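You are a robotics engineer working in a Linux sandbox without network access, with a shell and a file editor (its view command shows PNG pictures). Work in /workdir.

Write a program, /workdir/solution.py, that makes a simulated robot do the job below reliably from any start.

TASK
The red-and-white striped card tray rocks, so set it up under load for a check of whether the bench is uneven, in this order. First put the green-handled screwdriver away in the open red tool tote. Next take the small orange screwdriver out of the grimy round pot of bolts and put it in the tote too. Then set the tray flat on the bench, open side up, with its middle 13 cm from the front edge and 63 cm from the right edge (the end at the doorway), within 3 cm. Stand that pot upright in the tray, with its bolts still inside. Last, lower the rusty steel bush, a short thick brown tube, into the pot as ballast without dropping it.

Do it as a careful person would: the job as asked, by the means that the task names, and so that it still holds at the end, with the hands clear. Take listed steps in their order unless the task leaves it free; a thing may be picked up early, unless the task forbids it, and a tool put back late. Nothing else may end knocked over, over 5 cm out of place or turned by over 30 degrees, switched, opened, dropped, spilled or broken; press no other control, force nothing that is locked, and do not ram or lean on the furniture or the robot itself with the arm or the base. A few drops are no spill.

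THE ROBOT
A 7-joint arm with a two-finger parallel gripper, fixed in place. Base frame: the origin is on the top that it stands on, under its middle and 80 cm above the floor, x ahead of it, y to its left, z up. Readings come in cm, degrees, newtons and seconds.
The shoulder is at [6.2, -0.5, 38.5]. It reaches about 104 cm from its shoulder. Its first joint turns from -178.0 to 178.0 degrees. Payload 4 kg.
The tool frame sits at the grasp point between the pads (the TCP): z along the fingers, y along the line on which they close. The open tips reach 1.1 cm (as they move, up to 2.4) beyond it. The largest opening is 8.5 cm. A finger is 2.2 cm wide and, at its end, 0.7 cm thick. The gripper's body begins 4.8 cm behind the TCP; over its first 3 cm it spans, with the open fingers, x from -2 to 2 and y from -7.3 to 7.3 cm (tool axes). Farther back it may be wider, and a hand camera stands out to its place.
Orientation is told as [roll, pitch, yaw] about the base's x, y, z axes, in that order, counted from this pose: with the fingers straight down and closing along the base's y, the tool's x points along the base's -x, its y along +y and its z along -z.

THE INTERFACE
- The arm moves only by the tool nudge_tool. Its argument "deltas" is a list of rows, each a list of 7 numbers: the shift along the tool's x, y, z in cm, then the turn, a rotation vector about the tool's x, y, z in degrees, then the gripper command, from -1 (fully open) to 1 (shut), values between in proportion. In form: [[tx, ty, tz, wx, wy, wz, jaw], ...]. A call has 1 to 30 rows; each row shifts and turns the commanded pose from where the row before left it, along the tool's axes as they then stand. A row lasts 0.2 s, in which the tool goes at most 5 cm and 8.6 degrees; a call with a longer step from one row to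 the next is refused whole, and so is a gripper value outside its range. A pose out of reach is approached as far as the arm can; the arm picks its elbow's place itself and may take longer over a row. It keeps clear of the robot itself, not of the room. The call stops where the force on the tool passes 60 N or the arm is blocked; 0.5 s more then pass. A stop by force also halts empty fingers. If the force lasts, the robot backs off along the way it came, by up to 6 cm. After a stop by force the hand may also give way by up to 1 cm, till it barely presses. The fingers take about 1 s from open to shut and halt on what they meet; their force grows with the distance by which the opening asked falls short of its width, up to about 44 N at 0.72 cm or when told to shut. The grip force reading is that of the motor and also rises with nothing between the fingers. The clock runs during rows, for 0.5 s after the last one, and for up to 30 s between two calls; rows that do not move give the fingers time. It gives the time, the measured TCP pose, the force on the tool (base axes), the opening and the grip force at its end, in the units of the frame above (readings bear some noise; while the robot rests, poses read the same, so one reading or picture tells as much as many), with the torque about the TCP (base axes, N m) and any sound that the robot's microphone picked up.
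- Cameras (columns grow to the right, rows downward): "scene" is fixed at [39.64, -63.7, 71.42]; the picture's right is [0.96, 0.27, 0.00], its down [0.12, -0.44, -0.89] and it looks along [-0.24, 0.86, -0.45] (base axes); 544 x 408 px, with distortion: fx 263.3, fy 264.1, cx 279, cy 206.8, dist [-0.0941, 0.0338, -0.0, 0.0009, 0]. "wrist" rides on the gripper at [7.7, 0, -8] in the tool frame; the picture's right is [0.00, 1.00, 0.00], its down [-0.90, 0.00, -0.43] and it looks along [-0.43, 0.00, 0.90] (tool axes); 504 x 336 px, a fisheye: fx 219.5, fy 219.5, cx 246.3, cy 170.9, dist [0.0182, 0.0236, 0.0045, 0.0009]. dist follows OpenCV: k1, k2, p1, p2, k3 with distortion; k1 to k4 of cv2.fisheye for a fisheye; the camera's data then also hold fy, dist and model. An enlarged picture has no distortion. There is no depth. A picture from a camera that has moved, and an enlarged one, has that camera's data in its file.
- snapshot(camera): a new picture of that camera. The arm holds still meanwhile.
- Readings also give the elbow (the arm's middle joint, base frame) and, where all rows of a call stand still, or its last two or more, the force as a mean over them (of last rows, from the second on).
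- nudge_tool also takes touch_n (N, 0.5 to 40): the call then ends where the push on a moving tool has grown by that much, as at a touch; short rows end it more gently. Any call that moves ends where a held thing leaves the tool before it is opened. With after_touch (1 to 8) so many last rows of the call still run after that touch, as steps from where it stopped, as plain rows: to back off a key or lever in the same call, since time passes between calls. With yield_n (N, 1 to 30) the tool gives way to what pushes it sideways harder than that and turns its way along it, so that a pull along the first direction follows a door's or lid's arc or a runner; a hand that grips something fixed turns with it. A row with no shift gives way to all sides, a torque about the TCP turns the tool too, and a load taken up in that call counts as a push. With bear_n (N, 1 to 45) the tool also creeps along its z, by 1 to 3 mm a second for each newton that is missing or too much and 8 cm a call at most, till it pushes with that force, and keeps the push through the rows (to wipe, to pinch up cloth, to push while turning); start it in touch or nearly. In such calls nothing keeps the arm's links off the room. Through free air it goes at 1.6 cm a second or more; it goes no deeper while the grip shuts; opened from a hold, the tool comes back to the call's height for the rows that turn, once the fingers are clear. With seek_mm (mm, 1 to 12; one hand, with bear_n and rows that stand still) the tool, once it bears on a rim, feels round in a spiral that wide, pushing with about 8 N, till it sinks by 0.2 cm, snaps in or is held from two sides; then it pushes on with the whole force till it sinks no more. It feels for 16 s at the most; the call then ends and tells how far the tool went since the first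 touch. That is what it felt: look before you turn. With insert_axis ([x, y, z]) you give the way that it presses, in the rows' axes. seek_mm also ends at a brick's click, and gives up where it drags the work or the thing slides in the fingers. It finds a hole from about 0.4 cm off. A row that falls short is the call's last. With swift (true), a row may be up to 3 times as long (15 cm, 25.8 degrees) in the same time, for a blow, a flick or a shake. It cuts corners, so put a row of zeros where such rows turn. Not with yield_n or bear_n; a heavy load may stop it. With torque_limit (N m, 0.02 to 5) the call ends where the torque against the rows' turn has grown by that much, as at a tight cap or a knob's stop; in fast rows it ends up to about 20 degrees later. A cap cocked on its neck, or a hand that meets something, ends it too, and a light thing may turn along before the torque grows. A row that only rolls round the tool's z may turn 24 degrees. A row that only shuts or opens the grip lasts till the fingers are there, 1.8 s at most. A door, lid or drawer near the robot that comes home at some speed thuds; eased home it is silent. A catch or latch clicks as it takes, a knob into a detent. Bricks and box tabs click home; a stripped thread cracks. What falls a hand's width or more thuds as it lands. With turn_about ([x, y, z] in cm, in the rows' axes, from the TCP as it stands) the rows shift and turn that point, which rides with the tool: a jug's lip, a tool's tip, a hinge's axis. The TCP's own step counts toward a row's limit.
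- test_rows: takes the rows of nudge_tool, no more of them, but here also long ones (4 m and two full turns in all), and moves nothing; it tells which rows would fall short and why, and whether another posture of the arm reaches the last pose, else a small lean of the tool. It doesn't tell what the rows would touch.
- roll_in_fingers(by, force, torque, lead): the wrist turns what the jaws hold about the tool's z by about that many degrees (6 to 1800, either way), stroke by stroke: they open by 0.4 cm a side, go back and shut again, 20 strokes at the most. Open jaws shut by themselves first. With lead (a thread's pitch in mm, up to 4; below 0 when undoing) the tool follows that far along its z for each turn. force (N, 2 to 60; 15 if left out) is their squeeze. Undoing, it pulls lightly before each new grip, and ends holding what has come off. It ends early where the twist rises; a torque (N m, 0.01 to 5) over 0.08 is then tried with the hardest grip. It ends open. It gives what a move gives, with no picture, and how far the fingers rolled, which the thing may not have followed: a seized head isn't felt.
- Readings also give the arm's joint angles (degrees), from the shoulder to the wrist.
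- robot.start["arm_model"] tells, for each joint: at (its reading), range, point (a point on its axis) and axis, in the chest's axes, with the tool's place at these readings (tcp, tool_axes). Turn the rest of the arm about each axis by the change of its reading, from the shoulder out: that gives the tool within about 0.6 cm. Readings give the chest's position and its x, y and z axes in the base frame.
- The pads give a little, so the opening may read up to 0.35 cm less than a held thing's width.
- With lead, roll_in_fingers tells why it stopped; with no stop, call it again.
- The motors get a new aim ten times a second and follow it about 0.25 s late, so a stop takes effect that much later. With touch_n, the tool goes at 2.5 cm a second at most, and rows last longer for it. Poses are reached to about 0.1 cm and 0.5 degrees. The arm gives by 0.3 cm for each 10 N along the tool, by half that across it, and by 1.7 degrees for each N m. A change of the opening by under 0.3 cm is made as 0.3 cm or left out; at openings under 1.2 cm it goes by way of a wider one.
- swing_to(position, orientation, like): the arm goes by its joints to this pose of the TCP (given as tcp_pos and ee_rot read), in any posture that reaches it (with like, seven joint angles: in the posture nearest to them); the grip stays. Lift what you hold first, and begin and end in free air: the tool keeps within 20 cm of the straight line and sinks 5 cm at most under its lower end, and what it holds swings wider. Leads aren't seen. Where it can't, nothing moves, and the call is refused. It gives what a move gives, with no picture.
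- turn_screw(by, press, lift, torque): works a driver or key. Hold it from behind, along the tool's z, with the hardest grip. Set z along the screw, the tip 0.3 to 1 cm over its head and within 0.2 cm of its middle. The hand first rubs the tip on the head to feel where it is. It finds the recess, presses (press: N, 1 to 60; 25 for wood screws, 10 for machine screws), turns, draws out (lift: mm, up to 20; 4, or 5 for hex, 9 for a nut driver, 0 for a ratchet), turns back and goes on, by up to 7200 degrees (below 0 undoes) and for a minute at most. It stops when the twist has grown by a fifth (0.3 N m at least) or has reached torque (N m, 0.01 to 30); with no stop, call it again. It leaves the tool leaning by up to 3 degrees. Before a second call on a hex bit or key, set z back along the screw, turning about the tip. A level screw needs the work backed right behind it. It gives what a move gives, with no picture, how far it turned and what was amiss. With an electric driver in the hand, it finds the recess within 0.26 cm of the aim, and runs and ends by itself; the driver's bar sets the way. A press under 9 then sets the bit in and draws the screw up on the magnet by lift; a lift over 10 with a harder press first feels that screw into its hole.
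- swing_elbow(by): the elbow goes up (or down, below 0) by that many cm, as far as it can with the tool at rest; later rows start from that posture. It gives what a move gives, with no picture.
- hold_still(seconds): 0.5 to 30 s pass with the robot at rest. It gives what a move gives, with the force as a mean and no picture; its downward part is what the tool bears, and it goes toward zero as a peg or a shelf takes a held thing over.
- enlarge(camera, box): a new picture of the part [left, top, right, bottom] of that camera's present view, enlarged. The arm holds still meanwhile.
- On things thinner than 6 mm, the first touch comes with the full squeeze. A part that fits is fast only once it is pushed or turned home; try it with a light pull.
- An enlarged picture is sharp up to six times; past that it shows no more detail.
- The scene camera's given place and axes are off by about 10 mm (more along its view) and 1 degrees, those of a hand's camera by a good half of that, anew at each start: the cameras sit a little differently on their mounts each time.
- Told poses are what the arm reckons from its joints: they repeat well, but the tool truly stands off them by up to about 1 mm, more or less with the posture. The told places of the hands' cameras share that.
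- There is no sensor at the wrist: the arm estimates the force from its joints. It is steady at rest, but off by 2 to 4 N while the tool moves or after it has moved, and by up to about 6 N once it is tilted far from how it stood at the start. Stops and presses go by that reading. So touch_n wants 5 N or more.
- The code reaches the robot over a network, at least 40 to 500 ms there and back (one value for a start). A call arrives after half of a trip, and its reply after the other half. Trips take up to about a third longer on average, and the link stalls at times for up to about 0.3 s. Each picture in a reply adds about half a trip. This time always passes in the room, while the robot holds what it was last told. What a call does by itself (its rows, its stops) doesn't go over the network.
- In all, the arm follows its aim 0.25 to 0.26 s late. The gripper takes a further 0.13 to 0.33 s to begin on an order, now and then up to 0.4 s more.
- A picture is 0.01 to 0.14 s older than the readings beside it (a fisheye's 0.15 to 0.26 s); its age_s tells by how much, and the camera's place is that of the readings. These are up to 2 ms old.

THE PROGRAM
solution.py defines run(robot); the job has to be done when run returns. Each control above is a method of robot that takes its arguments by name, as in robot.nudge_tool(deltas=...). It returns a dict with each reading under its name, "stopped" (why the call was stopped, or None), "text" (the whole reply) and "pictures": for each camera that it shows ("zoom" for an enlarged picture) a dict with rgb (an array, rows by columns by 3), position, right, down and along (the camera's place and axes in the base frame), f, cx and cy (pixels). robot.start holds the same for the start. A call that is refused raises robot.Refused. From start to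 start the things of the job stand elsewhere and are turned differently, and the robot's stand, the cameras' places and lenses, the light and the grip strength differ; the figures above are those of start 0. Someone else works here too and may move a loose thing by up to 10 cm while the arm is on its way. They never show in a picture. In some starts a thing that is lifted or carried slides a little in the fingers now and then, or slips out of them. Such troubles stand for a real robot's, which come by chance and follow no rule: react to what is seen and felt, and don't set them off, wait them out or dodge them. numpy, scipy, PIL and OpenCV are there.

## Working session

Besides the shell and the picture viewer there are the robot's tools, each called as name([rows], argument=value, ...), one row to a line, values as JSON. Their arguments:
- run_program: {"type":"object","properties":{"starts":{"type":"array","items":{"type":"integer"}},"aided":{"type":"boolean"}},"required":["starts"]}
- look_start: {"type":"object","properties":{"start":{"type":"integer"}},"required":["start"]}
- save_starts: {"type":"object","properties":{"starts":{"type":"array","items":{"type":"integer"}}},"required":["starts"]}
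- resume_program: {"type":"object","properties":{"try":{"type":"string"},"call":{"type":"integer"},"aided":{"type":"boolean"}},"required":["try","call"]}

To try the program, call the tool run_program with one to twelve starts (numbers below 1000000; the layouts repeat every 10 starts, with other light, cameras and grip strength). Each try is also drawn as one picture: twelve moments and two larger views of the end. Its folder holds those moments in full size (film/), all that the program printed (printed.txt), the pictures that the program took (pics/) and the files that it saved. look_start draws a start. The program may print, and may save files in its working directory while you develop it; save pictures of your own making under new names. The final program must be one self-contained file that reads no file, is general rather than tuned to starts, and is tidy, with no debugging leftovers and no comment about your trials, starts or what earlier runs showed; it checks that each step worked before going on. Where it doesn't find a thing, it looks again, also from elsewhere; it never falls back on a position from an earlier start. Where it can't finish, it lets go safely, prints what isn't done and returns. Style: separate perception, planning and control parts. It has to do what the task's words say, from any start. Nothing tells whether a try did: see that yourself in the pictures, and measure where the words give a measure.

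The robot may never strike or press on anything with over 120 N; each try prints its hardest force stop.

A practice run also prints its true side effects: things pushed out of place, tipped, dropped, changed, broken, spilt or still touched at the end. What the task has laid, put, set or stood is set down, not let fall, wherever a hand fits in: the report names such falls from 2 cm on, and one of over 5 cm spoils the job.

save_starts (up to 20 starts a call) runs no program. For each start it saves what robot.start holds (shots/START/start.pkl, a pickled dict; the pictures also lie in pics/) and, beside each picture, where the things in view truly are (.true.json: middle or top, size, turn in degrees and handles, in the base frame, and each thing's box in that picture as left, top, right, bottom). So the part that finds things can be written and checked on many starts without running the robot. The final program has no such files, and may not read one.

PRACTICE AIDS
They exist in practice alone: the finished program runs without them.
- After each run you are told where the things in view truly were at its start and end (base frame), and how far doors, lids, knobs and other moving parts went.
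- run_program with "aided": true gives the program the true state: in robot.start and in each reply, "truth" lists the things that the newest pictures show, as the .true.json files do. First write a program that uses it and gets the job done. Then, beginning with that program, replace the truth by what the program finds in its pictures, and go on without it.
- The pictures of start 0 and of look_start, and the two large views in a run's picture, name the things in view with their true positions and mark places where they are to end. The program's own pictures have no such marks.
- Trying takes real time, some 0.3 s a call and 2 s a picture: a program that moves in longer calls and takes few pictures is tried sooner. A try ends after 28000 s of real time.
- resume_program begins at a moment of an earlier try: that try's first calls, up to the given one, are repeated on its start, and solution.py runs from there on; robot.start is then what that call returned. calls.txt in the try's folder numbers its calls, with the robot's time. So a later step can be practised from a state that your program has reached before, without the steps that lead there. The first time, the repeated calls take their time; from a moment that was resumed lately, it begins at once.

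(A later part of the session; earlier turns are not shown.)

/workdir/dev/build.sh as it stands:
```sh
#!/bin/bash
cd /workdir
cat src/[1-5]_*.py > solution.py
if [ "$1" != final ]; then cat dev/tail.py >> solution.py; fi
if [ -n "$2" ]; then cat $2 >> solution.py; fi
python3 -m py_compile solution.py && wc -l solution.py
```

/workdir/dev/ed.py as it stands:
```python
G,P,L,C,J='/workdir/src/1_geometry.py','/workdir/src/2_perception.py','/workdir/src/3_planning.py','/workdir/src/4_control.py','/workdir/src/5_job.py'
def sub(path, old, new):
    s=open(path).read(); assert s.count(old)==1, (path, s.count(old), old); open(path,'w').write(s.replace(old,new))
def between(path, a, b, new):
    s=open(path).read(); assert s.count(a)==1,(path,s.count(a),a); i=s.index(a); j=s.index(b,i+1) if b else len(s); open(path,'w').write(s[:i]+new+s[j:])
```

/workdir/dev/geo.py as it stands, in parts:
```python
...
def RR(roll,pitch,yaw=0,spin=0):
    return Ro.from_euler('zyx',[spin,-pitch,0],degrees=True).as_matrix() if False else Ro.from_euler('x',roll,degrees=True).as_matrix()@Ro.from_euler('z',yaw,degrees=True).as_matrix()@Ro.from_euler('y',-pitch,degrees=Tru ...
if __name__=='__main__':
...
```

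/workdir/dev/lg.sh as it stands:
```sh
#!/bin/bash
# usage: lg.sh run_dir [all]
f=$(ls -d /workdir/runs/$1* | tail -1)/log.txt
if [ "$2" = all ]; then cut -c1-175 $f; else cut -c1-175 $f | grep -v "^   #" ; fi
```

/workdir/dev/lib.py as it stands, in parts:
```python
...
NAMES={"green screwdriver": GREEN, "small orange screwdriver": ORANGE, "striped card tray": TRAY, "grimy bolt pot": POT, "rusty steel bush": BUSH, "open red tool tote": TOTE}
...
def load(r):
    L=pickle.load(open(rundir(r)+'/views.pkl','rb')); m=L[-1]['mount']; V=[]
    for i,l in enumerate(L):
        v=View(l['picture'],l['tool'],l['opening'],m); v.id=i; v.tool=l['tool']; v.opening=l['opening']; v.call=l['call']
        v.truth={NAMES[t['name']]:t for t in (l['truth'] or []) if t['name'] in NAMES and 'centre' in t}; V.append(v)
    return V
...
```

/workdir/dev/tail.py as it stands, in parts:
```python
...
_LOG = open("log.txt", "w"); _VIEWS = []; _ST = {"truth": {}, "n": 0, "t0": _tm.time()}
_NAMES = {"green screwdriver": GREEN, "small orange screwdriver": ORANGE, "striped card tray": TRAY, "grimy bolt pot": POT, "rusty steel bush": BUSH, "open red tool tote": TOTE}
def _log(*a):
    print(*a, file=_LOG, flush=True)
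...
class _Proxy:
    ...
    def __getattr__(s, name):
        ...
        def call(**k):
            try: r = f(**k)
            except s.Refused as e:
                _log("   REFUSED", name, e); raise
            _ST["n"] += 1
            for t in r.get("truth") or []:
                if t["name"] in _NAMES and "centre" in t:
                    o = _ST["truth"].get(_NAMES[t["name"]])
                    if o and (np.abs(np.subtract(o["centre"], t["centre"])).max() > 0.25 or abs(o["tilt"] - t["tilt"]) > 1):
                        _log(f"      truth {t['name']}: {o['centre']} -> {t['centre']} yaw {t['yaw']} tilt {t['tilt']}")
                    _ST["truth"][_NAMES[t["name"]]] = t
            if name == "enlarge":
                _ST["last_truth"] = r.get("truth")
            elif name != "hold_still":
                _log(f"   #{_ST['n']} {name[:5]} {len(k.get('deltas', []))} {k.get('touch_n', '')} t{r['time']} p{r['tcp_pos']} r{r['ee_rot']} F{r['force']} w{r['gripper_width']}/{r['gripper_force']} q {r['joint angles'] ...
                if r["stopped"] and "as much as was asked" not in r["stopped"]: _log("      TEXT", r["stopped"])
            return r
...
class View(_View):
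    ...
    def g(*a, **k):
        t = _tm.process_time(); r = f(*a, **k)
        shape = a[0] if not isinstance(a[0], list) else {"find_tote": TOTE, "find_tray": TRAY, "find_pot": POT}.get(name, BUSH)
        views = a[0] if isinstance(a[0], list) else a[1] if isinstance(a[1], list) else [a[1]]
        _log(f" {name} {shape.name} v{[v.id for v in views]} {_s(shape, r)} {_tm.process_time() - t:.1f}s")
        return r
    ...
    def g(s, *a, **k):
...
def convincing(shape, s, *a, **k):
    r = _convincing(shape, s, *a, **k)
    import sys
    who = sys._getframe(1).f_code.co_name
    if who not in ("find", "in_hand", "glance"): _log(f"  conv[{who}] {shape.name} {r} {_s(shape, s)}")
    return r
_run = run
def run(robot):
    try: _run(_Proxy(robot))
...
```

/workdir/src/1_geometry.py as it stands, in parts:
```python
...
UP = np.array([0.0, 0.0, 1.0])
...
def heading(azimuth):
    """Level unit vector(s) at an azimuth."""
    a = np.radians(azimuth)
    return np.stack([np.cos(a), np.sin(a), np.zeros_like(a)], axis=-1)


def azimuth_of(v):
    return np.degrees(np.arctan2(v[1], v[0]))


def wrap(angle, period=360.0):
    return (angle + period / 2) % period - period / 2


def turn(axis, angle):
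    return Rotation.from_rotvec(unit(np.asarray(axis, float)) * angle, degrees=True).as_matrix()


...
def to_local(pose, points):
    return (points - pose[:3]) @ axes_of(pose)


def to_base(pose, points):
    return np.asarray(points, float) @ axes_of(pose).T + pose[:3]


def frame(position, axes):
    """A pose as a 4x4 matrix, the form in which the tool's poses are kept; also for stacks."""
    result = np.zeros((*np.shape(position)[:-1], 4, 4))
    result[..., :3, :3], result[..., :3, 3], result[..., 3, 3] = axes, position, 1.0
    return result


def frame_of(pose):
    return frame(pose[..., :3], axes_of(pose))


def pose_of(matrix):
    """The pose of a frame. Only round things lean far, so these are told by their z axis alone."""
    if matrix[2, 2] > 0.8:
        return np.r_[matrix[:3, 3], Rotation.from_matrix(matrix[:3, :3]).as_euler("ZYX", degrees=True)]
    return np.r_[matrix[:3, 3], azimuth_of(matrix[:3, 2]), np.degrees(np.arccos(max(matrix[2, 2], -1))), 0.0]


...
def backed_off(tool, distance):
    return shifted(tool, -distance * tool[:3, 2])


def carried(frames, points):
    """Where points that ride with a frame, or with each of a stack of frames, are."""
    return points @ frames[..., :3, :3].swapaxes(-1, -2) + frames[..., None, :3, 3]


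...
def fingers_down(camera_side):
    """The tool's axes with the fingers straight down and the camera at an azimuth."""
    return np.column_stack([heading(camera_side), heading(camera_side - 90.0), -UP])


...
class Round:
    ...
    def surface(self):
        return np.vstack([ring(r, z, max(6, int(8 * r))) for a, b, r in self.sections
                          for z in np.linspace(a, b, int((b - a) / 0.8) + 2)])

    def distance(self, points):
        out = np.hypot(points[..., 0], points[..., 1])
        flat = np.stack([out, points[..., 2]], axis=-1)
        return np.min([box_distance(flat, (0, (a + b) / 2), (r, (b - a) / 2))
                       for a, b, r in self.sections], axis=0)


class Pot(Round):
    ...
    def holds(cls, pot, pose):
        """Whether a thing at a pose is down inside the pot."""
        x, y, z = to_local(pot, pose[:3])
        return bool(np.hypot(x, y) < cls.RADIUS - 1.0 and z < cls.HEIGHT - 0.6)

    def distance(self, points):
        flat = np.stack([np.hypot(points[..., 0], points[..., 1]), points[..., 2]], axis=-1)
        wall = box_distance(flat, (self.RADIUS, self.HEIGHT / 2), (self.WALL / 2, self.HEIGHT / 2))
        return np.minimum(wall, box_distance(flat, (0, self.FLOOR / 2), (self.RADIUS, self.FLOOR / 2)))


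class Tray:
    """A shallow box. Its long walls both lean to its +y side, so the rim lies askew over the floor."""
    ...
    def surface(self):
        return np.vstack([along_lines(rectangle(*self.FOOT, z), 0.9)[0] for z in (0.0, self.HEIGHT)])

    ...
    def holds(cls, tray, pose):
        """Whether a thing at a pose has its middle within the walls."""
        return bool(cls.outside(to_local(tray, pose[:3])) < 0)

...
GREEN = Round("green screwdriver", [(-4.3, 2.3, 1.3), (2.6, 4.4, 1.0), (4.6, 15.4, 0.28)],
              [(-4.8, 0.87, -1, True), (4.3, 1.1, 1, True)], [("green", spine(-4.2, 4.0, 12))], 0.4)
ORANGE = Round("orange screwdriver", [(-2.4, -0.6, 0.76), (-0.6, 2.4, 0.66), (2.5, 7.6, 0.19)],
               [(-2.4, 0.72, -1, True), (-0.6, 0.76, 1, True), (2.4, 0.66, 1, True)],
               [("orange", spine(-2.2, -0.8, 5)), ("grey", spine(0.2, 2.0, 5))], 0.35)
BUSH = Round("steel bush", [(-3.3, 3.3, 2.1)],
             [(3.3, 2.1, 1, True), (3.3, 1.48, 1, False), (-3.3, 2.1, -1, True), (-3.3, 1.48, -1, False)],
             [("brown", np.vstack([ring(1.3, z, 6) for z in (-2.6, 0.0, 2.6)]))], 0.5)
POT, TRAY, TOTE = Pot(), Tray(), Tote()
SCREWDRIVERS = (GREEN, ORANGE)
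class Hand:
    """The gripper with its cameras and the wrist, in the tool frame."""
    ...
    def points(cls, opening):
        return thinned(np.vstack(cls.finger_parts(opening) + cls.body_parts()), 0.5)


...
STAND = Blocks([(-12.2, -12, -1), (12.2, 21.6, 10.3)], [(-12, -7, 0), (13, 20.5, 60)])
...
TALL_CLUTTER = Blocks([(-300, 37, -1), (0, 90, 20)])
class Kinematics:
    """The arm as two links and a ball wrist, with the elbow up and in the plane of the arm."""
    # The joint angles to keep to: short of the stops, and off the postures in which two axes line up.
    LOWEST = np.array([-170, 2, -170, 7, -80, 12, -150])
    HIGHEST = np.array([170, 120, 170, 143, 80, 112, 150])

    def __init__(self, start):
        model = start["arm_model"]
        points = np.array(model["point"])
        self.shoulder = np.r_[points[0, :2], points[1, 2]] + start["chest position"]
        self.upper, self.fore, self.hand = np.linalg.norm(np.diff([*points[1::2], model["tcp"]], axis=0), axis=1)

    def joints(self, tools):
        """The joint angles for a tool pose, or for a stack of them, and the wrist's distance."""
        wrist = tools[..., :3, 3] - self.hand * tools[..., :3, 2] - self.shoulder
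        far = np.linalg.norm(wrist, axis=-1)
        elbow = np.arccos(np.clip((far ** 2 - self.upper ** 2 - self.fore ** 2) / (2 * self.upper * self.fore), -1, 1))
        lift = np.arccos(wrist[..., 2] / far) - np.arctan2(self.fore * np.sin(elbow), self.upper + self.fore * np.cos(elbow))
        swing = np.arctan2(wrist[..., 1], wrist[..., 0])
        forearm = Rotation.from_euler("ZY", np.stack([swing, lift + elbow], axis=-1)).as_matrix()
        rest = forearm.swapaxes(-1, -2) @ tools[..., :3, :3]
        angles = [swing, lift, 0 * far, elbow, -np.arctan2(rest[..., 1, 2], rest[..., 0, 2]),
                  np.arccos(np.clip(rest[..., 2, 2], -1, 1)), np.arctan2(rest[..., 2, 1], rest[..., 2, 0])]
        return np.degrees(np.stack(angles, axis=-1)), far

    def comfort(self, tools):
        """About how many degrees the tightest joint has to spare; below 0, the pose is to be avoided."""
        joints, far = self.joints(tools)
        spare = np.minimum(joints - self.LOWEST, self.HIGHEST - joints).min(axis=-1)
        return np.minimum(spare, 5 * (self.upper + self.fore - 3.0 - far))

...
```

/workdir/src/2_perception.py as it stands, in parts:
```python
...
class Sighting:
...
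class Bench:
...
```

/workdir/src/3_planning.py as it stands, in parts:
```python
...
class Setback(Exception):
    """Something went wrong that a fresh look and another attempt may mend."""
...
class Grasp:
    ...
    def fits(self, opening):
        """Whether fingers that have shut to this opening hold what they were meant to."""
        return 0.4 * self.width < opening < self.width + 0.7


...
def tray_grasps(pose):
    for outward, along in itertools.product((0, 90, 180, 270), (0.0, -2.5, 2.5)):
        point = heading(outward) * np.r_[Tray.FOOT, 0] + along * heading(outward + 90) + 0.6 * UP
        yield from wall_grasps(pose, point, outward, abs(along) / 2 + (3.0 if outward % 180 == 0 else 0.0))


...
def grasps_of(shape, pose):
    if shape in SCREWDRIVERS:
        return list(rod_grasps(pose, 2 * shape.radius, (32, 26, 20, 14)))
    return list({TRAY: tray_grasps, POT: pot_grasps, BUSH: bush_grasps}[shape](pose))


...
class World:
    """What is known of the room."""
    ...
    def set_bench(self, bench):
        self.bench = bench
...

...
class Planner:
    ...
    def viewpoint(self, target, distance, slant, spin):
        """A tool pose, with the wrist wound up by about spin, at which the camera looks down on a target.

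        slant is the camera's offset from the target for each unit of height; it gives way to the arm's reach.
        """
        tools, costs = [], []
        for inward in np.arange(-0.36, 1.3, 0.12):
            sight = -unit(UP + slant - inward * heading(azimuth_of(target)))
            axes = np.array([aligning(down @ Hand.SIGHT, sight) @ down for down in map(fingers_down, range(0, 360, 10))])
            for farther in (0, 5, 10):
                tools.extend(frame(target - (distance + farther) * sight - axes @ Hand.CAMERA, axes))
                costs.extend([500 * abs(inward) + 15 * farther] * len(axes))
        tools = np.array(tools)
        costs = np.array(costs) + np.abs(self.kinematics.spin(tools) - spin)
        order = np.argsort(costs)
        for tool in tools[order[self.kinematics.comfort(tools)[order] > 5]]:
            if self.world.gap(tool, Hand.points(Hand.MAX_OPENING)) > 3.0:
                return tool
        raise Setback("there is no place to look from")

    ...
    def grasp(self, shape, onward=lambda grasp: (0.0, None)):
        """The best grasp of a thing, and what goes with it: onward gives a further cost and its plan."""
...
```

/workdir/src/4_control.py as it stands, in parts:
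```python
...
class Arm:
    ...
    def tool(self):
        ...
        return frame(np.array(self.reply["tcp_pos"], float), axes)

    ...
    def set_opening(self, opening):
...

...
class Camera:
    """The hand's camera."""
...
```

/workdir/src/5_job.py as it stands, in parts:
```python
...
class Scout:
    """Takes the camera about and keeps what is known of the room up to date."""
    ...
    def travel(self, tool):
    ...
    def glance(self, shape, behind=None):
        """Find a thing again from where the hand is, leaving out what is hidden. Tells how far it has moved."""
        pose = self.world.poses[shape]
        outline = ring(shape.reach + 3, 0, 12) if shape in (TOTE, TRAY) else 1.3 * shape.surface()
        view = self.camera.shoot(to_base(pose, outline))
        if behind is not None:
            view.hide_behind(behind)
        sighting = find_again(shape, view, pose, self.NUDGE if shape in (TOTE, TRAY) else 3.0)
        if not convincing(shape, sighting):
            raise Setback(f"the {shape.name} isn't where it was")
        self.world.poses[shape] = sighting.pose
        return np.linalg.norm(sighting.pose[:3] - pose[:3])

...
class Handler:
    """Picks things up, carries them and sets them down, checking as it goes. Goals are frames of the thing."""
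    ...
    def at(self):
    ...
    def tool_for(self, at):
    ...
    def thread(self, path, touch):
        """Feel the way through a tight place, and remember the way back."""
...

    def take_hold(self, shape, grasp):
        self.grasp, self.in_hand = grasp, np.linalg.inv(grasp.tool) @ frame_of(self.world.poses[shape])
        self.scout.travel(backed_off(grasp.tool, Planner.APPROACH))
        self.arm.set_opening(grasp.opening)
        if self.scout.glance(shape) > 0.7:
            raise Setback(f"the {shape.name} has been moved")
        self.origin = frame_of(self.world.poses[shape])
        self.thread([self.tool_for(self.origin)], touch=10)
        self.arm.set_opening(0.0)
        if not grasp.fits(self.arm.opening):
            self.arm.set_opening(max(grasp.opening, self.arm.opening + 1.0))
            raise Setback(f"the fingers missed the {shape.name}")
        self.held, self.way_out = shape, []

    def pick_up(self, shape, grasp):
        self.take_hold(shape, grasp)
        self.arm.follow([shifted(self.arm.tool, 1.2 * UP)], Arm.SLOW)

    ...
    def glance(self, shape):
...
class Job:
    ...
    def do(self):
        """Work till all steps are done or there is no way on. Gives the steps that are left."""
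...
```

```bash
cd /workdir; for f in runs/009_start*/log.txt; do tail -n1 $f; done; dev/lg.sh 009_start3 all | awk '/^SET_TRAY/{f=1} f' | head -75
```

```text
real 175 cpu 19
real 483 cpu 54
real 659 cpu 79
real 578 cpu 69
SET_TRAY ()
 tray_goal ([47.18  1.11  0.  ]) -> ([46.9   1.4   0.   89.96  0.    0.  ], (steel bush)) 0.1s
PARK (steel bush, [46.9   1.4   0.   89.96  0.    0.  ])
 parking_spots (steel bush) -> ([58.19  7.71  0.  ], [61.19  6.7   0.  ], [19.18 -3.26  0.  ], [20.19  8.73  0.  ], [19.18 -0.26  0.  ]) 0.0s
 grasp (steel bush) -> (Grasp([43.69 -3.67  6.07] z[ 0.  0. -1.] x[0. 1. 0.] c0.0), F([58.19  7.71  3.3 ] z[0. 0. 1.])) 0.2s
TAKE_HOLD (steel bush, Grasp([43.69 -3.67  6.07] z[ 0.  0. -1.] x[0. 1. 0.] c0.0))
   #148 nudge 10  t298.2 p[43.67, -3.64, 15.06] r[-0.3, 0.2, -89.8] F[-2.7, 0.6, 1.9] w8.51/0.1 q 33.2,2.2,98.8  
   #149 nudge 2  t299.9 p[43.67, -3.63, 15.06] r[-0.3, 0.2, -89.8] F[-2.6, 0.5, 1.9] w6.44/0.0 q 33.2,2.2,98.8  
 find_again steel bush v[25] [43.71 -3.7   3.33  0.    0.    0.  ] e0.89 c0.77 s1.00 ERR [ 0.11 -0.    0.03] tyaw 136.0 ttilt 0/0 0.2s
 glance (steel bush) -> 0.04 0.2s
      truth rusty steel bush: [43.6, -3.7, 3.3] -> [50.3, 0.6, 3.3] yaw 141.0 tilt 0
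   #152 nudge 18 10 t305.6 p[43.63, -3.7, 6.04] r[0.0, 0.2, -89.8] F[-2.2, -0.2, 1.6] w6.44/0.0 q 46.3,0.5,98.5  
   #153 nudge 2  t307.7 p[43.64, -3.7, 6.06] r[0.0, 0.2, -89.8] F[-2.2, -0.2, 1.7] w0.0/24.9 q 46.3,0.5,98.5  
   #154 nudge 2  t309.7 p[43.63, -3.7, 6.06] r[0.0, 0.2, -89.8] F[-2.3, -0.3, 1.6] w6.44/0.0 q 46.3,0.5,98.5  
!! SETBACK in take_hold: the fingers missed the steel bush
RECOVER ()
   #155 nudge 19 15 t314.1 p[43.65, -3.54, 15.03] r[0.1, 0.2, -89.8] F[-4.1, 0.4, -1.8] w6.44/0.1 q 33.0,3.9,100.8  
   #156 nudge 2  t315.8 p[43.64, -3.54, 15.01] r[0.1, 0.2, -89.8] F[-4.1, 0.2, -1.9] w8.51/0.0 q 33.1,3.9,100.8  
LOCATE (card tray)
   #157 nudge 6  t317.7 p[34.27, -9.65, 18.23] r[-18.3, 3.6, -114.8] F[-2.0, -2.0, -1.4] w8.51/0.0 q 32.3,8.2,98.2  
   #160 nudge 4  t320.6 p[27.99, -10.63, 18.19] r[-1.0, 14.7, -110.2] F[-1.2, -0.5, -0.9] w8.51/0.0 q 22.2,-6.3,132.6  
 find_tray card tray v[26, 27] [30.12 -4.19  0.   89.99  0.    0.  ] e0.82 c0.67 s1.00 ERR [ 0.22  0.01 -0.05] tyaw 90.0 ttilt 0/0 1.0s
 find_pot pot of bolts v[26, 27] None 0.0s
LOCATE (pot of bolts)
   #163 nudge 10  t325.6 p[52.95, -10.65, 17.68] r[13.3, 16.3, -105.5] F[-2.7, -1.7, 1.1] w8.51/0.0 q 35.9,-10.6,121.2  
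   #166 nudge 8  t329.4 p[63.36, -10.48, 18.36] r[-18.3, 4.0, -114.2] F[-1.2, -2.5, -0.2] w8.51/0.2 q 63.0,5.3,83.8  
 find_pot pot of bolts v[28, 29] [59.09 -4.95  0.11  0.    0.    0.  ] e0.86 c1.00 s1.00 ERR [0.09 0.05 0.11] tyaw 0.0 ttilt 0/0 1.0s
 find_standing_bush steel bush v[28, 29] [45.05 -5.19  3.45  0.    0.    0.  ] e0.12 c0.70 s0.38 ERR [-5.25 -5.79  0.15] tyaw 141.0 ttilt 0/0 0.2s
 find_lying_bush steel bush v[28, 29] [ 43.69  -5.28   1.62 -78.08  86.41   0.  ] e0.20 c0.92 s0.70 ERR [-6.61 -5.88 -1.68] tyaw 141.0 ttilt 0/86 1.3s
 find_bush_in_pot steel bush v[28, 29] None 2.2s
LOCATE (steel bush)
   #169 nudge 6  t337.3 p[47.92, -9.08, 21.53] r[-18.5, 4.0, -114.7] F[-3.0, -0.4, -1.0] w8.51/0.1 q 40.8,3.9,88.3  
   #172 nudge 6  t340.5 p[37.75, -8.52, 21.14] r[5.0, 17.1, -128.3] F[-1.3, -0.1, 0.2] w8.51/0.1 q 18.5,-6.4,113.5  
 find_standing_bush steel bush v[30, 31] [50.38  0.67  3.37  0.    0.    0.  ] e0.93 c0.92 s1.00 ERR [0.08 0.07 0.07] tyaw 141.0 ttilt 0/0 0.6s
   #175 nudge 4  t343.9 p[43.36, -4.44, 20.66] r[12.3, 18.0, -115.4] F[-1.2, -0.7, 1.7] w8.51/0.0 q 22.6,-16.6,120.3  
   #178 nudge 8  t347.7 p[55.48, -5.14, 21.26] r[-19.5, 6.8, -105.2] F[-1.0, -2.5, -0.1] w8.51/0.1 q 49.8,5.5,92.4  
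 find_standing_bush steel bush v[32, 33] [50.43  0.66  3.38  0.    0.    0.  ] e0.93 c0.93 s1.00 ERR [0.13 0.06 0.08] tyaw 141.0 ttilt 0/0 0.4s
SET_TRAY ()
 tray_goal ([47.18  1.11  0.  ]) -> ([46.9   1.4   0.   89.96  0.    0.  ], (steel bush)) 0.1s
PARK (steel bush, [46.9   1.4   0.   89.96  0.    0.  ])
 parking_spots (steel bush) -> ([58.19  7.71  0.  ], [61.19  6.7   0.  ], [74.18  0.69  0.  ], [74.18  3.69  0.  ], [63.18  3.7   0.  ]) 0.0s
 grasp (steel bush) -> (Grasp([50.43  0.66  6.12] z[ 0.  0. -1.] x[ 0.5  -0.87  0.  ] c0.0), F([58.19  7.71  3.3 ] z[0. 0. 1.])) 0.2s
TAKE_HOLD (steel bush, Grasp([50.43  0.66  6.12] z[ 0.  0. -1.] x[ 0.5  -0.87  0.  ] c0.0))
   #181 nudge 26  t355.7 p[50.53, 0.7, 15.07] r[-0.2, -0.1, 119.7] F[-0.1, -1.1, 1.5] w8.51/0.0 q 43.5,40.1,-25.2  
   #182 swing 0  t357.5 p[50.5, 0.72, 15.06] r[-0.3, -0.1, 119.8] F[-1.8, -1.8, 0.5] w8.51/0.1 q 38.6,14.9,-46.3  
   #183 nudge 2  t359.1 p[50.5, 0.71, 15.05] r[-0.3, -0.1, 119.8] F[-1.8, -1.8, 0.6] w6.44/0.1 q 38.6,15.0,-46.2  
 find_again steel bush v[34] [50.4   0.73  3.38  0.    0.    0.  ] e0.96 c0.91 s1.00 ERR [0.1  0.13 0.08] tyaw 141.0 ttilt 0/0 0.2s
 glance (steel bush) -> 0.08 0.2s
   #186 nudge 18 10 t364.9 p[50.37, 0.67, 6.06] r[0.0, 0.3, 119.8] F[-2.2, -1.2, 1.5] w6.44/0.1 q 49.5,10.8,-43.5  
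   #187 nudge 2  t366.7 p[50.35, 0.68, 6.06] r[0.0, 0.4, 119.8] F[-2.5, -1.3, 1.6] w3.89/33.3 q 49.5,10.8,-43.5  
      truth rusty steel bush: [50.3, 0.6, 3.3] -> [50.3, 0.6, 4.5] yaw 142.0 tilt 0
   #188 nudge 3  t367.9 p[50.32, 0.67, 7.28] r[0.1, 0.3, 119.8] F[-1.3, 0.3, -5.1] w3.89/34.0 q 48.0,11.5,-43.8  
CARRY (F([58.19  7.71  3.3 ] z[0. 0. 1.]))
 find_in_hand steel bush v[35] [50.36  0.76  4.5  -0.2  -0.02  0.34] e0.87 c0.94 s0.67 ERR [0.06 0.16 0.  ] tyaw 142.0 ttilt 0/0 0.3s
 in_hand (steel bush) -> F([-0.08 -0.08  2.76] z[ 0.01  0.01 -1.  ]) 0.3s
      truth rusty steel bush: [50.3, 0.6, 4.5] -> [53.9, 3.8, 4.5] yaw 143.0 tilt 0
   #192 nudge 4  t372.2 p[53.93, 3.88, 7.21] r[0.2, 0.3, 120.3] F[-1.9, -0.5, -2.8] w3.89/33.2 q 50.6,13.2,-48.0  
      truth rusty steel bush: [53.9, 3.8, 4.5] -> [58.1, 7.7, 4.5] yaw 142.0 tilt 1
   #193 nudge 4  t373.6 p[58.13, 7.69, 7.31] r[0.0, -0.3, 119.7] F[-3.3, -1.3, -3.7] w3.89/33.8 q 54.1,14.5,-52.9  
 find_in_hand steel bush v[36] [58.18  7.78  4.6  -0.3   0.23  0.89] e0.86 c0.66 s0.67 ERR [ 0.08  0.08 -0.  ] tyaw 142.0 ttilt 1/1 0.2s
 in_hand (steel bush) -> F([-0.05 -0.07  2.78] z[ 0.01  0.   -1.  ]) 0.3s
SET_DOWN (F([58.19  7.71  3.3 ] z[0. 0. 1.]))
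   #197 nudge 1  t377.2 p[58.15, 7.64, 7.36] r[0.3, 0.4, 120.2] F[-2.6, -0.9, -5.0] w3.89/34.0 q 54.1,15.1,-53.3  
      truth rusty steel bush: [58.1, 7.6, 4.6] -> [58.2, 7.6, 4.1] yaw 142.0 tilt 0
   #198 nudge 1 10 t378.0 p[58.17, 7.65, 6.87] r[-0.2, 0.7, 119.7] F[-1.9, -2.4, -4.0] w3.89/33.6 q 54.5,15.0,-53.4  
      truth rusty steel bush: [58.2, 7.6, 4.1] -> [58.1, 7.6, 3.3] yaw 143.0 tilt 0
   #199 nudge 9 6 t380.4 p[58.1, 7.66, 6.06] r[0.0, 0.6, 120.2] F[-2.1, -2.1, -2.7] w3.89/33.5 q 55.3,14.6,-52.9 stopped in row 9: the force on the tool  
 lower (F([58.19  7.71  3.3 ] z[0. 0. 1.])) -> -0.02 0.0s
LET_GO ()
   #201 nudge 2  t383.1 p[58.21, 7.64, 6.08] r[0.2, 0.8, 120.2] F[-1.5, -1.5, 0.5] w5.44/0.0 q 55.5,14.8,-53.2  
   #202 nudge 18 15 t387.4 p[58.03, 7.66, 15.11] r[0.1, 0.8, 120.2] F[-1.1, -0.4, -0.3] w5.44/0.1 q 46.1,17.8,-55.2  
   #203 nudge 2  t389.2 p[58.02, 7.65, 15.07] r[0.1, 0.8, 120.2] F[-1.7, -0.7, -0.4] w8.51/0.1 q 46.2,17.8,-55.2  
LOCATE (card tray)
   #204 nudge 10  t391.9 p[33.47, 0.8, 18.44] r[16.7, 0.7, 123.6] F[-1.1, 0.5, -0.2] w8.51/0.0 q 29.4,24.6,-57.4  
   #205 swing 0  t393.4 p[33.49, 0.83, 18.43] r[16.7, 0.7, 123.6] F[-2.7, 0.0, 1.3] w8.51/0.1 q 28.3,8.8,-68.7  
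```

```bash
cd /workdir; python3 - <<'EOF'
exec(open('/workdir/dev/ed.py').read())
sub(L,"along * heading(outward + 90) + 0.6 * UP","along * heading(outward + 90) + 0.75 * UP")
sub(L,"np.arange(-0.36, 1.3, 0.12)","np.arange(-0.96, 1.3, 0.12)")
EOF
cat > dev/t5.py <<'EOF'
exec(open('/workdir/dev/lib.py').read().split("if __name__")[0])
import json
def world_of(n):
    st=pickle.load(open(f'shots/{n}/start.pkl','rb')); T={}
    for f in glob.glob(f'shots/{n}/**/*.true.json',recursive=True):
        d=json.load(open(f)); d=d if isinstance(d,list) else d.get('things',d)
        for t in d: T.setdefault(t['name'],t)
    return st,T
if __name__=='__main__':
  for n in range(10):
    st,T=world_of(n); print(n,{k[:14]:(v.get('centre'),v.get('yaw')) for k,v in T.items() if k in NAMES})
EOF
python3 dev/t5.py | cut -c1-330; ls shots/0 shots/0/*
```

```text
0 {'green screwdri': ([15.9, 23.0, 2.5], 135.0), 'open red tool ': ([64.5, 65.8, 9.0], 53.0), 'small orange s': ([45.3, 38.2, 3.1], 60.0), 'striped card t': ([23.0, 15.9, 1.1], 135.0), 'grimy bolt pot': ([45.3, 38.2, 3.3], 45.0), 'rusty steel bu': ([20.6, 32.7, 3.3], 156.0)}
1 {'green screwdri': ([42.4, 9.4, 2.5], 90.0), 'open red tool ': ([88.0, 1.0, 9.0], 0.0), 'small orange s': ([59.1, -5.0, 3.1], 15.0), 'striped card t': ([42.4, -0.6, 1.1], 90.0), 'grimy bolt pot': ([59.0, -5.0, 3.3], 0.0), 'rusty steel bu': ([61.0, 5.5, 3.3], 165.0)}
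2 {'green screwdri': ([14.3, 25.7, 2.5], 135.0), 'open red tool ': ([61.5, 62.9, 9.0], 45.0), 'small orange s': ([45.4, 38.2, 3.1], 60.0), 'striped card t': ([21.4, 18.6, 1.1], 135.0), 'grimy bolt pot': ([45.3, 38.2, 3.3], 45.0), 'rusty steel bu': ([31.7, 47.5, 3.3], -135.0)}
3 {'green screwdri': ([29.9, 5.8, 2.5], 90.0), 'open red tool ': ([88.0, 1.0, 9.0], 0.0), 'small orange s': ([59.1, -5.0, 3.1], 15.0), 'striped card t': ([29.9, -4.2, 1.1], 90.0), 'grimy bolt pot': ([59.0, -5.0, 3.3], 0.0), 'rusty steel bu': ([43.6, -3.7, 3.3], 136.0)}
4 {'green screwdri': ([14.8, 31.9, 2.5], 135.0), 'open red tool ': ([61.5, 62.9, 9.0], 45.0), 'small orange s': ([45.4, 38.2, 3.1], 60.0), 'striped card t': ([21.9, 24.8, 1.1], 135.0), 'grimy bolt pot': ([45.3, 38.2, 3.3], 45.0), 'rusty steel bu': ([31.9, 33.7, 3.3], 164.0)}
5 {'green screwdri': ([33.2, 7.9, 2.5], 90.0), 'open red tool ': ([93.2, -1.0, 9.0], 172.0), 'small orange s': ([59.1, -5.0, 3.1], 15.0), 'striped card t': ([33.2, -2.1, 1.1], 90.0), 'grimy bolt pot': ([59.0, -5.0, 3.3], 0.0), 'rusty steel bu': ([44.6, 8.8, 3.3], 115.0)}
6 {'green screwdri': ([42.1, 5.5, 2.5], 90.0), 'open red tool ': ([88.0, 1.0, 9.0], 0.0), 'small orange s': ([59.1, -5.0, 3.1], 15.0), 'striped card t': ([42.1, -4.5, 1.1], 90.0), 'grimy bolt pot': ([59.0, -5.0, 3.3], 0.0), 'rusty steel bu': ([62.1, 7.9, 3.3], 150.0)}
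7 {'green screwdri': ([16.2, 23.8, 2.5], 135.0), 'open red tool ': ([61.5, 62.9, 9.0], 45.0), 'small orange s': ([45.4, 38.2, 3.1], 60.0), 'striped card t': ([23.3, 16.8, 1.1], 135.0), 'grimy bolt pot': ([45.3, 38.2, 3.3], 45.0), 'rusty steel bu': ([32.0, 34.9, 3.3], 87.0)}
8 {'green screwdri': ([30.5, 8.9, 2.5], 90.0), 'open red tool ': ([83.0, 1.0, 9.0], 0.0), 'small orange s': ([54.1, -5.0, 3.1], 15.0), 'striped card t': ([30.5, -1.1, 1.1], 90.0), 'grimy bolt pot': ([54.0, -5.0, 3.3], 0.0), 'rusty steel bu': ([48.5, 3.7, 3.3], 3.0)}
9 {'green screwdri': ([40.6, 5.9, 2.5], 90.0), 'open red tool ': ([94.7, -0.3, 9.0], 173.0), 'small orange s': ([59.1, -5.0, 3.1], 15.0), 'striped card t': ([40.6, -4.1, 1.1], 90.0), 'grimy bolt pot': ([59.0, -5.0, 3.3], 0.0), 'rusty steel bu': ([56.1, 8.6, 3.3], -52.0)}
shots/0/start.pkl

shots/0:
pics
start.pkl

shots/0/pics:
000_scene.json
000_scene.png
000_scene.true.json
000_wrist.json
000_wrist.png
000_wrist.true.json
```

```bash
cd /workdir; python3 - <<'EOF'
exec(open('/workdir/dev/ed.py').read())
between(J,"    def take_hold(","    def pick_up(",'''    def take_hold(self, shape, grasp):
        self.grasp, self.in_hand = grasp, np.linalg.inv(grasp.tool) @ frame_of(self.world.poses[shape])
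        self.scout.travel(backed_off(grasp.tool, Planner.APPROACH))
        self.arm.set_opening(grasp.opening)
        self.thread([backed_off(grasp.tool, 4.5)], touch=10)
        if self.scout.glance(shape) > 0.7:
            raise Setback(f"the {shape.name} has been moved")
        self.origin = frame_of(self.world.poses[shape])
        self.thread([self.tool_for(self.origin)], touch=10)
        self.arm.set_opening(0.0)
        if not grasp.fits(self.arm.opening):
            self.arm.set_opening(max(grasp.opening, self.arm.opening + 1.0))
            raise Setback(f"the fingers missed the {shape.name}")
        self.held, self.way_out = shape, []

''')
sub(J,'''        if not convincing(shape, sighting):
            raise Setback(f"the {shape.name} isn't where it was")''','''        if not (sighting.score > 0.5 if shape in SCREWDRIVERS else convincing(shape, sighting)):
            raise Setback(f"the {shape.name} isn't where it was")''')
s=open('/workdir/dev/tail.py').read()
a,b=s.index('                    o = _ST["truth"]'),s.index('                    _ST["truth"][_NAMES[t["name"]]] = t')
s=s[:a]+'''                    sh = _NAMES[t["name"]]; o = _ST["truth"].get(sh); H = _ST.get("hand")
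                    if H is not None and H.held is sh:
                        ax = Rotation.from_euler("xyz", r["ee_rot"], degrees=True).as_matrix() @ Arm.LEVEL if "ee_rot" in r else None
                        if ax is not None:
                            rel = (np.array(t["centre"]) - r["tcp_pos"]) @ ax
                            if _ST.get("rel") is None or np.abs(rel - _ST["rel"]).max() > 0.3:
                                _log(f"      truth in hand {rel} at {t['centre']} tilt {t['tilt']}"); _ST["rel"] = rel
                    elif o and (np.abs(np.subtract(o["centre"], t["centre"])).max() > 0.25 or abs(o["tilt"] - t["tilt"]) > 1):
                        _log(f"      truth {t['name']}: {o['centre']} -> {t['centre']} yaw {t['yaw']} tilt {t['tilt']}")
'''+s[b:]
s=s.replace("_run = run\n",'''_hi = Handler.__init__
def _hinit(s, *a): _hi(s, *a); _ST["hand"] = s
Handler.__init__ = _hinit
_run = run
''')
s=s.replace('if who not in ("find", "in_hand", "glance")','if False')
open('/workdir/dev/tail.py','w').write(s)
EOF
cat > dev/fake.py <<'EOF'
"""Kinematic dry run of the job with perfect perception."""
import sys,pickle,time,glob,os,json
os.chdir('/workdir')
exec(''.join(open(f).read() for f in sorted(glob.glob('src/[1-5]_*.py'))))
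np.set_printoptions(suppress=True,precision=1,linewidth=200)
NAMES={"green screwdriver": GREEN, "small orange screwdriver": ORANGE, "striped card tray": TRAY, "grimy bolt pot": POT, "rusty steel bush": BUSH, "open red tool tote": TOTE}
def layout(n):
    st=pickle.load(open(f'shots/{n}/start.pkl','rb')); T={}
    for f in glob.glob(f'shots/{n}/**/*.true.json',recursive=True):
        d=json.load(open(f)); d=d if isinstance(d,list) else d.get('things',d)
        for t in d: T.setdefault(t['name'],t)
    yaw=T['grimy bolt pot']['yaw']; P={}
    for name,sh in NAMES.items():
        c=np.array(T[name]['centre'],float); y=T[name]['yaw']
        if sh is GREEN: p=np.r_[c,y,86,0]; p[:3]=to_base(p,-5.45*UP)
        elif sh is ORANGE: p=np.r_[c,yaw-51,122.5,0]; p[:3]=to_base(p,-2.6*UP)
        elif sh is BUSH: p=np.r_[c,0,0,0]
        else: p=np.r_[c[:2],0,(yaw+wrap(y-yaw,180) if sh is TOTE else y if sh is TRAY else 0),0,0]
        P[sh]=p
    corner=turn(UP,yaw)@(105 if n%10==8 else 110,-12,0)
    return st,P,Bench(corner,yaw)
class Robot:
    class Refused(Exception): pass
    def __init__(s,st,P,verbose=False):
        s.start=st; s.P=P; s.K=Kinematics(st); s.w=8.5; s.held=None; s.n=0; s.pics=0; s.worst={}; s.verbose=verbose
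        s.T=frame(60*heading(azimuth_of(P[TOTE]))+40*UP,fingers_down(azimuth_of(P[TOTE]))); s.start=dict(st,**s.reply()); s.hook=lambda:None
    def reply(s,stopped=None):
        return dict(tcp_pos=s.T[:3,3].copy(),ee_rot=Rotation.from_matrix(s.T[:3,:3]@Arm.LEVEL).as_euler('xyz',degrees=True),gripper_width=s.w,stopped=stopped,**{'joint angles':s.K.joints(s.T)[0]})
    def note(s,k,v):
        if v<s.worst.get(k,(99,))[0]: s.worst[k]=(round(float(v),2),s.n)
    def nudge_tool(s,deltas,touch_n=None):
        s.n+=1; h=s.job.hand
        for d in deltas:
            assert np.linalg.norm(d[:3])<=5 and np.linalg.norm(d[3:6])<=8.6
            s.T=s.T@frame(np.array(d[:3]),Rotation.from_rotvec(d[3:6],degrees=True).as_matrix())
            w=(1-d[6])/2*8.5
            if w<0.01:
                if s.held is None and s.w>0.01:
                    sh=min((k for k in s.P if k is not TOTE),key=lambda k:abs(k.distance(to_local(s.P[k],carried(s.T,np.array([[0,0,1.0]]))))[0]+(0.5*k.radius if k in(GREEN,ORANGE,BUSH) else 0)))
                    if sh.distance(to_local(s.P[sh],carried(s.T,np.array([[0,0,1.0]]))))[0]<0.6:
                        s.held=sh; s.ih=np.linalg.inv(s.T)@frame_of(s.P[sh]); s.w=h.grasp.width
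                        s.riders={k:np.linalg.inv(s.T)@frame_of(s.P[k]) for k in (POT,BUSH) if sh in (TRAY,POT) and k is not sh and sh.holds(s.P[sh],s.P[k])}
                    else: s.w=0
            else: s.held=None; s.w=w
            if s.held:
                s.P[s.held]=pose_of(s.T@s.ih)
                for k,f in s.riders.items(): s.P[k]=pose_of(s.T@f)
                low=carried(s.T@s.ih,s.held.surface())[:,2].min()
                floor={POT:0.4*Tray.holds(s.P[TRAY],s.P[POT]),BUSH:1.9*Pot.holds(s.P[POT],s.P[BUSH])}.get(s.held,0.0)
                if touch_n and low<floor-0.01 and (s.T[:3,:3]@d[:3])[2]<-0.05: return s.reply('touch')
            s.note('comfort',s.K.comfort(s.T)); s.note('q7',175-abs(s.K.joints(s.T)[0][6]))
            pts=carried(s.T,Hand.points(round(s.w,1))); s.note('bench',pts[:,2].min())
            for k,p in list(s.P.items())+[(STAND,np.zeros(6)),(TALL_CLUTTER,s.job.world.poses[TALL_CLUTTER] if s.job.world.bench else np.r_[999,999,0,0,0,0])]:
                if k is not s.held and not (s.w<0.01): s.note('hand-'+getattr(k,'name','fixed')[:5],k.distance(to_local(p,pts)).min())
        s.hook()
        return s.reply()
    def hold_still(s,seconds): s.n+=1; return s.reply()
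    def swing_elbow(s,by): return s.reply()
class Dummy:
    def hide_behind(s,p): pass
def play(n,setup=None,verbose=False):
    st,P,bench=layout(n); R=Robot(st,P,verbose); job=R.job=Job(R); g=globals()
    def shoot(self,points): R.pics+=1; d=Dummy(); d.c=np.mean(points,axis=0); d.r=np.linalg.norm(points-d.c,axis=1).max(); return d
    Camera.shoot=shoot
    S=lambda sh:Sighting(frame_of(P[sh]),.9,.9,1)
    g['find']=lambda sh,views,c,r: S(sh) if np.linalg.norm(P[sh][:2]-c[:2])<r and np.linalg.norm(P[sh][:2]-views[0].c[:2])<views[0].r+2 else None
    g['find_bush_in_pot']=lambda v,p: None
    g['find_again']=lambda sh,v,p,r: S(sh) if np.linalg.norm(P[sh][:2]-p[:2])<r else Sighting(frame_of(p),0,0,1)
    g['find_in_hand']=lambda sh,*a: S(sh)
    g['assess']=lambda sh,v,at: Sighting(at,.9*(np.linalg.norm(at[:3,3]-P[sh][:3])<0.5),.9,1)
    def survey(self): self.world.set_bench(bench); self.world.poses.update({k:v.copy() for k,v in P.items()})
    Scout.survey=survey
    if setup: setup(R,P,bench)
    t=time.time(); left=job.do()
    print(n,'LEFT' if left else 'ok',left or '',f'calls {R.n} pics {R.pics} {time.time()-t:.0f}s',{k:v for k,v in R.worst.items() if v[0]<(5 if k in('comfort','q7') else 0.3)},flush=True)
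    return R
if __name__=='__main__':
    for n in map(int,sys.argv[1:]): play(n)
EOF
dev/build.sh; (python3 dev/fake.py 0 1 2 3 4 > /tmp/a.txt 2>&1 & python3 dev/fake.py 5 6 7 8 9 > /tmp/b.txt 2>&1; wait); cat /tmp/a.txt /tmp/b.txt
```

```text
1848 solution.py
Setback: there is no room to grasp the card tray
Setback: there is no room to grasp the card tray
Setback: there is no room to grasp the card tray
Setback: there is no room to grasp the card tray
Setback: there is no room to grasp the card tray
Setback: there is no room to grasp the card tray
0 LEFT ('tray at its place', 'pot upright in the tray', 'bush in the pot') calls 144 pics 57 12s {'comfort': (-5.48, 3), 'bench': (0.09, 37)}
1 ok  calls 147 pics 34 9s {'comfort': (-5.97, 116), 'bench': (0.07, 33), 'hand-card ': (0.1, 8)}
Setback: there is no room to grasp the card tray
Setback: there is no room to grasp the card tray
Setback: there is no room to grasp the card tray
Setback: there is no room to grasp the card tray
Setback: there is no room to grasp the card tray
Setback: there is no room to grasp the card tray
2 LEFT ('tray at its place', 'pot upright in the tray', 'bush in the pot') calls 129 pics 48 13s {'comfort': (-0.3, 78), 'bench': (0.22, 78)}
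Setback: there is no room to grasp the card tray
Setback: there is no room to grasp the card tray
Setback: there is no room to grasp the card tray
Setback: there is no room to grasp the card tray
Setback: there is no room to grasp the card tray
Setback: there is no room to grasp the card tray
3 LEFT ('tray at its place', 'pot upright in the tray', 'bush in the pot') calls 148 pics 57 12s {'comfort': (-3.21, 3), 'bench': (0.07, 37), 'hand-card ': (0.1, 8)}
4 ok  calls 166 pics 45 13s {'comfort': (-6.69, 108), 'bench': (0.22, 66)}
5 ok  calls 173 pics 45 11s {'comfort': (-11.35, 113), 'bench': (0.08, 33), 'hand-orang': (0.05, 72), 'hand-card ': (0.26, 8)}
6 ok  calls 154 pics 40 10s {'comfort': (-6.06, 87), 'bench': (0.07, 33), 'hand-card ': (0.1, 8)}
Setback: there is no room to grasp the card tray
Setback: there is no room to grasp the card tray
Setback: there is no room to grasp the card tray
Setback: there is no room to grasp the card tray
Setback: there is no room to grasp the card tray
Setback: there is no room to grasp the card tray
7 LEFT ('tray at its place', 'pot upright in the tray', 'bush in the pot') calls 143 pics 57 14s {'comfort': (-4.71, 3), 'bench': (0.22, 70)}
Setback: there is no room to grasp the card tray
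Setback: there is no room to grasp the card tray
Setback: there is no room to grasp the card tray
Setback: there is no room to grasp the card tray
Setback: there is no room to grasp the card tray
Setback: there is no room to grasp the card tray
8 LEFT ('tray at its place', 'pot upright in the tray', 'bush in the pot') calls 145 pics 55 12s {'comfort': (-4.38, 3), 'bench': (0.15, 36), 'hand-orang': (0.01, 75)}
9 ok  calls 147 pics 36 10s {'comfort': (-3.66, 115), 'bench': (0.07, 33), 'hand-orang': (-0.09, 68), 'hand-card ': (0.1, 8)}
```

```bash
cd /workdir; cat > dev/t6.py <<'EOF'
exec(open('/workdir/dev/fake.py').read().split("if __name__")[0])
for n in (2,3,8):
    st,P,bench=layout(n); W=World(); W.set_bench(bench); W.poses.update({k:v for k,v in P.items() if k not in SCREWDRIVERS}); pl=Planner(Kinematics(st),W)
    W.poses.pop(BUSH)
    for g in grasps_of(TRAY,P[TRAY]):
        line=between(g.tool,backed_off(g.tool,9),[0,.15,.3,.6,1])
        print(n,g.tool[:3,3],round(g.cost,1),'comf',pl.kinematics.comfort(line).min().round(),pl.kinematics.joints(g.tool)[0],{getattr(s,'name','fix')[:4]:float(s.distance(to_local(p,carried(line,Hand.points(2.4)))).min().round(2)) for s,p in W.poses.items() if s is not TOTE})
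    break
EOF
python3 dev/t6.py | cut -c1-200
```

```text
2 [14.8 25.2  3.2] 3.0 comf -100.0 [  70.7   50.9    0.   140.  -180.    11.   154.3] {'fix': 11.26, 'card': 0.36, 'pot ': 19.12}
2 [14.8 25.2  3.2] 3.0 comf -100.0 [  70.7   50.9    0.   140.  -180.    11.   -25.7] {'fix': 11.26, 'card': 0.36, 'pot ': 22.76}
2 [16.6 27.   3.2] 4.2 comf -100.0 [  68.6   50.2    0.   135.9 -180.     6.2  156.4] {'fix': 11.26, 'card': 0.36, 'pot ': 17.02}
2 [16.6 27.   3.2] 4.2 comf -100.0 [  68.6   50.2    0.   135.9 -180.     6.2  -23.6] {'fix': 11.26, 'card': 0.36, 'pot ': 20.54}
2 [13.  23.4  3.2] 4.2 comf -100.0 [  73.3   52.1    0.   144.1 -180.    16.1  151.7] {'fix': 11.26, 'card': 0.36, 'pot ': 21.3}
2 [13.  23.4  3.2] 4.2 comf -100.0 [  73.3   52.1    0.   144.1 -180.    16.1  -28.3] {'fix': 11.26, 'card': 0.36, 'pot ': 25.03}
2 [17.6 14.8  3.2] 0.0 comf -100.0 [  51.9   58.3    0.   154.3 -180.    32.6  -96.9] {'fix': 17.28, 'card': 0.36, 'pot ': 24.69}
2 [17.6 14.8  3.2] 0.0 comf -100.0 [  51.9   58.3    0.   154.3 -180.    32.6   83.1] {'fix': 21.58, 'card': 0.36, 'pot ': 24.69}
2 [15.9 16.6  3.2] 1.2 comf -100.0 [  59.3   57.5    0.   153.5 -180.    31.  -104.3] {'fix': 14.78, 'card': 0.36, 'pot ': 24.94}
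2 [15.9 16.6  3.2] 1.2 comf -100.0 [  59.3   57.5    0.   153.5 -180.    31.    75.7] {'fix': 19.08, 'card': 0.36, 'pot ': 24.94}
2 [19.4 13.1  3.2] 1.2 comf -100.0 [  44.3   58.5    0.   154.6 -180.    33.1  -89.3] {'fix': 19.78, 'card': 0.36, 'pot ': 24.65}
2 [19.4 13.1  3.2] 1.2 comf -100.0 [  44.3   58.5    0.   154.6 -180.    33.1   90.7] {'fix': 24.08, 'card': 0.36, 'pot ': 24.65}
2 [28.  12.   3.2] 3.0 comf -100.0 [  28.6   51.7    0.   143.  -180.    14.7   16.4] {'fix': 29.92, 'card': 0.36, 'pot ': 21.07}
2 [28.  12.   3.2] 3.0 comf -100.0 [  28.6   51.7    0.   143.  -180.    14.7 -163.6] {'fix': 29.92, 'card': 0.36, 'pot ': 17.05}
2 [26.2 10.2  3.2] 4.2 comf -100.0 [  26.8   53.5    0.   147.3 -180.    20.7   18.2] {'fix': 29.92, 'card': 0.36, 'pot ': 23.47}
2 [26.2 10.2  3.2] 4.2 comf -100.0 [  26.8   53.5    0.   147.3 -180.    20.7 -161.8] {'fix': 29.92, 'card': 0.36, 'pot ': 19.4}
2 [29.8 13.8  3.2] 4.2 comf -100.0 [  30.1   50.7    0.   138.6 -180.     9.3   14.9] {'fix': 29.92, 'card': 0.36, 'pot ': 18.69}
2 [29.8 13.8  3.2] 4.2 comf -100.0 [  30.1   50.7    0.   138.6 -180.     9.3 -165.1] {'fix': 29.92, 'card': 0.36, 'pot ': 14.75}
2 [25.2 22.4  3.2] 0.0 comf -100.0 [  49.4   50.2    0.   135.  -180.     5.2   85.6] {'fix': 21.58, 'card': 0.36, 'pot ': 14.24}
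2 [25.2 22.4  3.2] 0.0 comf -100.0 [  49.4   50.2    0.   135.  -180.     5.2  -94.4] {'fix': 17.28, 'card': 0.36, 'pot ': 14.24}
2 [26.9 20.6  3.2] 1.2 comf -100.0 [  44.5   50.2    0.   135.2 -180.     5.4   90.5] {'fix': 24.08, 'card': 0.36, 'pot ': 14.18}
2 [26.9 20.6  3.2] 1.2 comf -100.0 [  44.5   50.2    0.   135.2 -180.     5.4  -89.5] {'fix': 19.78, 'card': 0.36, 'pot ': 14.18}
2 [23.4 24.1  3.2] 1.2 comf -100.0 [  54.2   50.1    0.   134.5 -180.     4.6   80.8] {'fix': 19.08, 'card': 0.36, 'pot ': 14.61}
2 [23.4 24.1  3.2] 1.2 comf -100.0 [  54.2   50.1    0.   134.5 -180.     4.6  -99.2] {'fix': 14.78, 'card': 0.36, 'pot ': 14.61}
```

```bash
cd /workdir; python3 - <<'EOF'
exec(open('/workdir/dev/ed.py').read())
between(G,"        angles = [swing, lift","    def comfort(",'''        x, y, z = np.moveaxis(rest[..., :, 2], -1, 0)
        twist, bend, roll = -np.arctan2(y, x), np.arctan2(np.hypot(x, y), z), np.arctan2(rest[..., 2, 1], rest[..., 2, 0])
        # With the fingers in the plane of the arm, the wrist bends either way and needs no twist.
        wrist = np.where(np.abs(y) < 0.07, [0 * far, np.arctan2(x, z), wrap(twist + roll, 2 * np.pi)], [twist, bend, roll])
        return np.degrees(np.stack([swing, lift, 0 * far, elbow, *wrist], axis=-1)), far

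''')
sub(G,"[-170, 2, -170, 7, -80, 12, -150]","[-170, 2, -170, 7, -80, -112, -150]")
sub(G,"short of the stops, and off the postures in which two axes line up.","short of the stops, and with little twist in the forearm.")
s=open('/workdir/dev/tail.py').read()
s=s.replace("""q {r['joint angles'][1]},{r['joint angles'][2]},{r['joint angles'][6]}\"""","""q {[round(q) for q in r['joint angles'][1:]]}\"""")
open('/workdir/dev/tail.py','w').write(s)
import pickle; print(pickle.load(open('/workdir/shots/0/start.pkl','rb'))['arm_model']['range'])
EOF
dev/build.sh; (python3 dev/fake.py 0 2 3  > /tmp/a.txt 2>&1 & python3 dev/fake.py  7 8 5 > /tmp/b.txt 2>&1; wait); cat /tmp/a.txt /tmp/b.txt
```

```text
[[-175.0, 175.0], [-126.0, 126.0], [-175.0, 175.0], [2.0, 145.0], [-175.0, 175.0], [-117.0, 117.0], [-175.0, 175.0]]
1850 solution.py
0 ok  calls 174 pics 45 12s {'comfort': (-18.71, 109), 'bench': (0.09, 37)}
2 ok  calls 159 pics 36 11s {'comfort': (-75.55, 94), 'bench': (0.22, 78)}
3 ok  calls 177 pics 45 11s {'comfort': (-3.21, 3), 'bench': (0.07, 37), 'hand-card ': (0.1, 8)}
7 ok  calls 173 pics 45 13s {'comfort': (-76.83, 109), 'bench': (0.22, 71)}
8 ok  calls 173 pics 43 12s {'comfort': (-4.38, 3), 'bench': (0.21, 74), 'hand-orang': (-0.15, 75), 'hand-fixed': (0.23, 70)}
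5 ok  calls 173 pics 45 11s {'comfort': (-1.95, 109), 'bench': (0.08, 33), 'hand-orang': (0.05, 72), 'hand-card ': (0.26, 8)}
```

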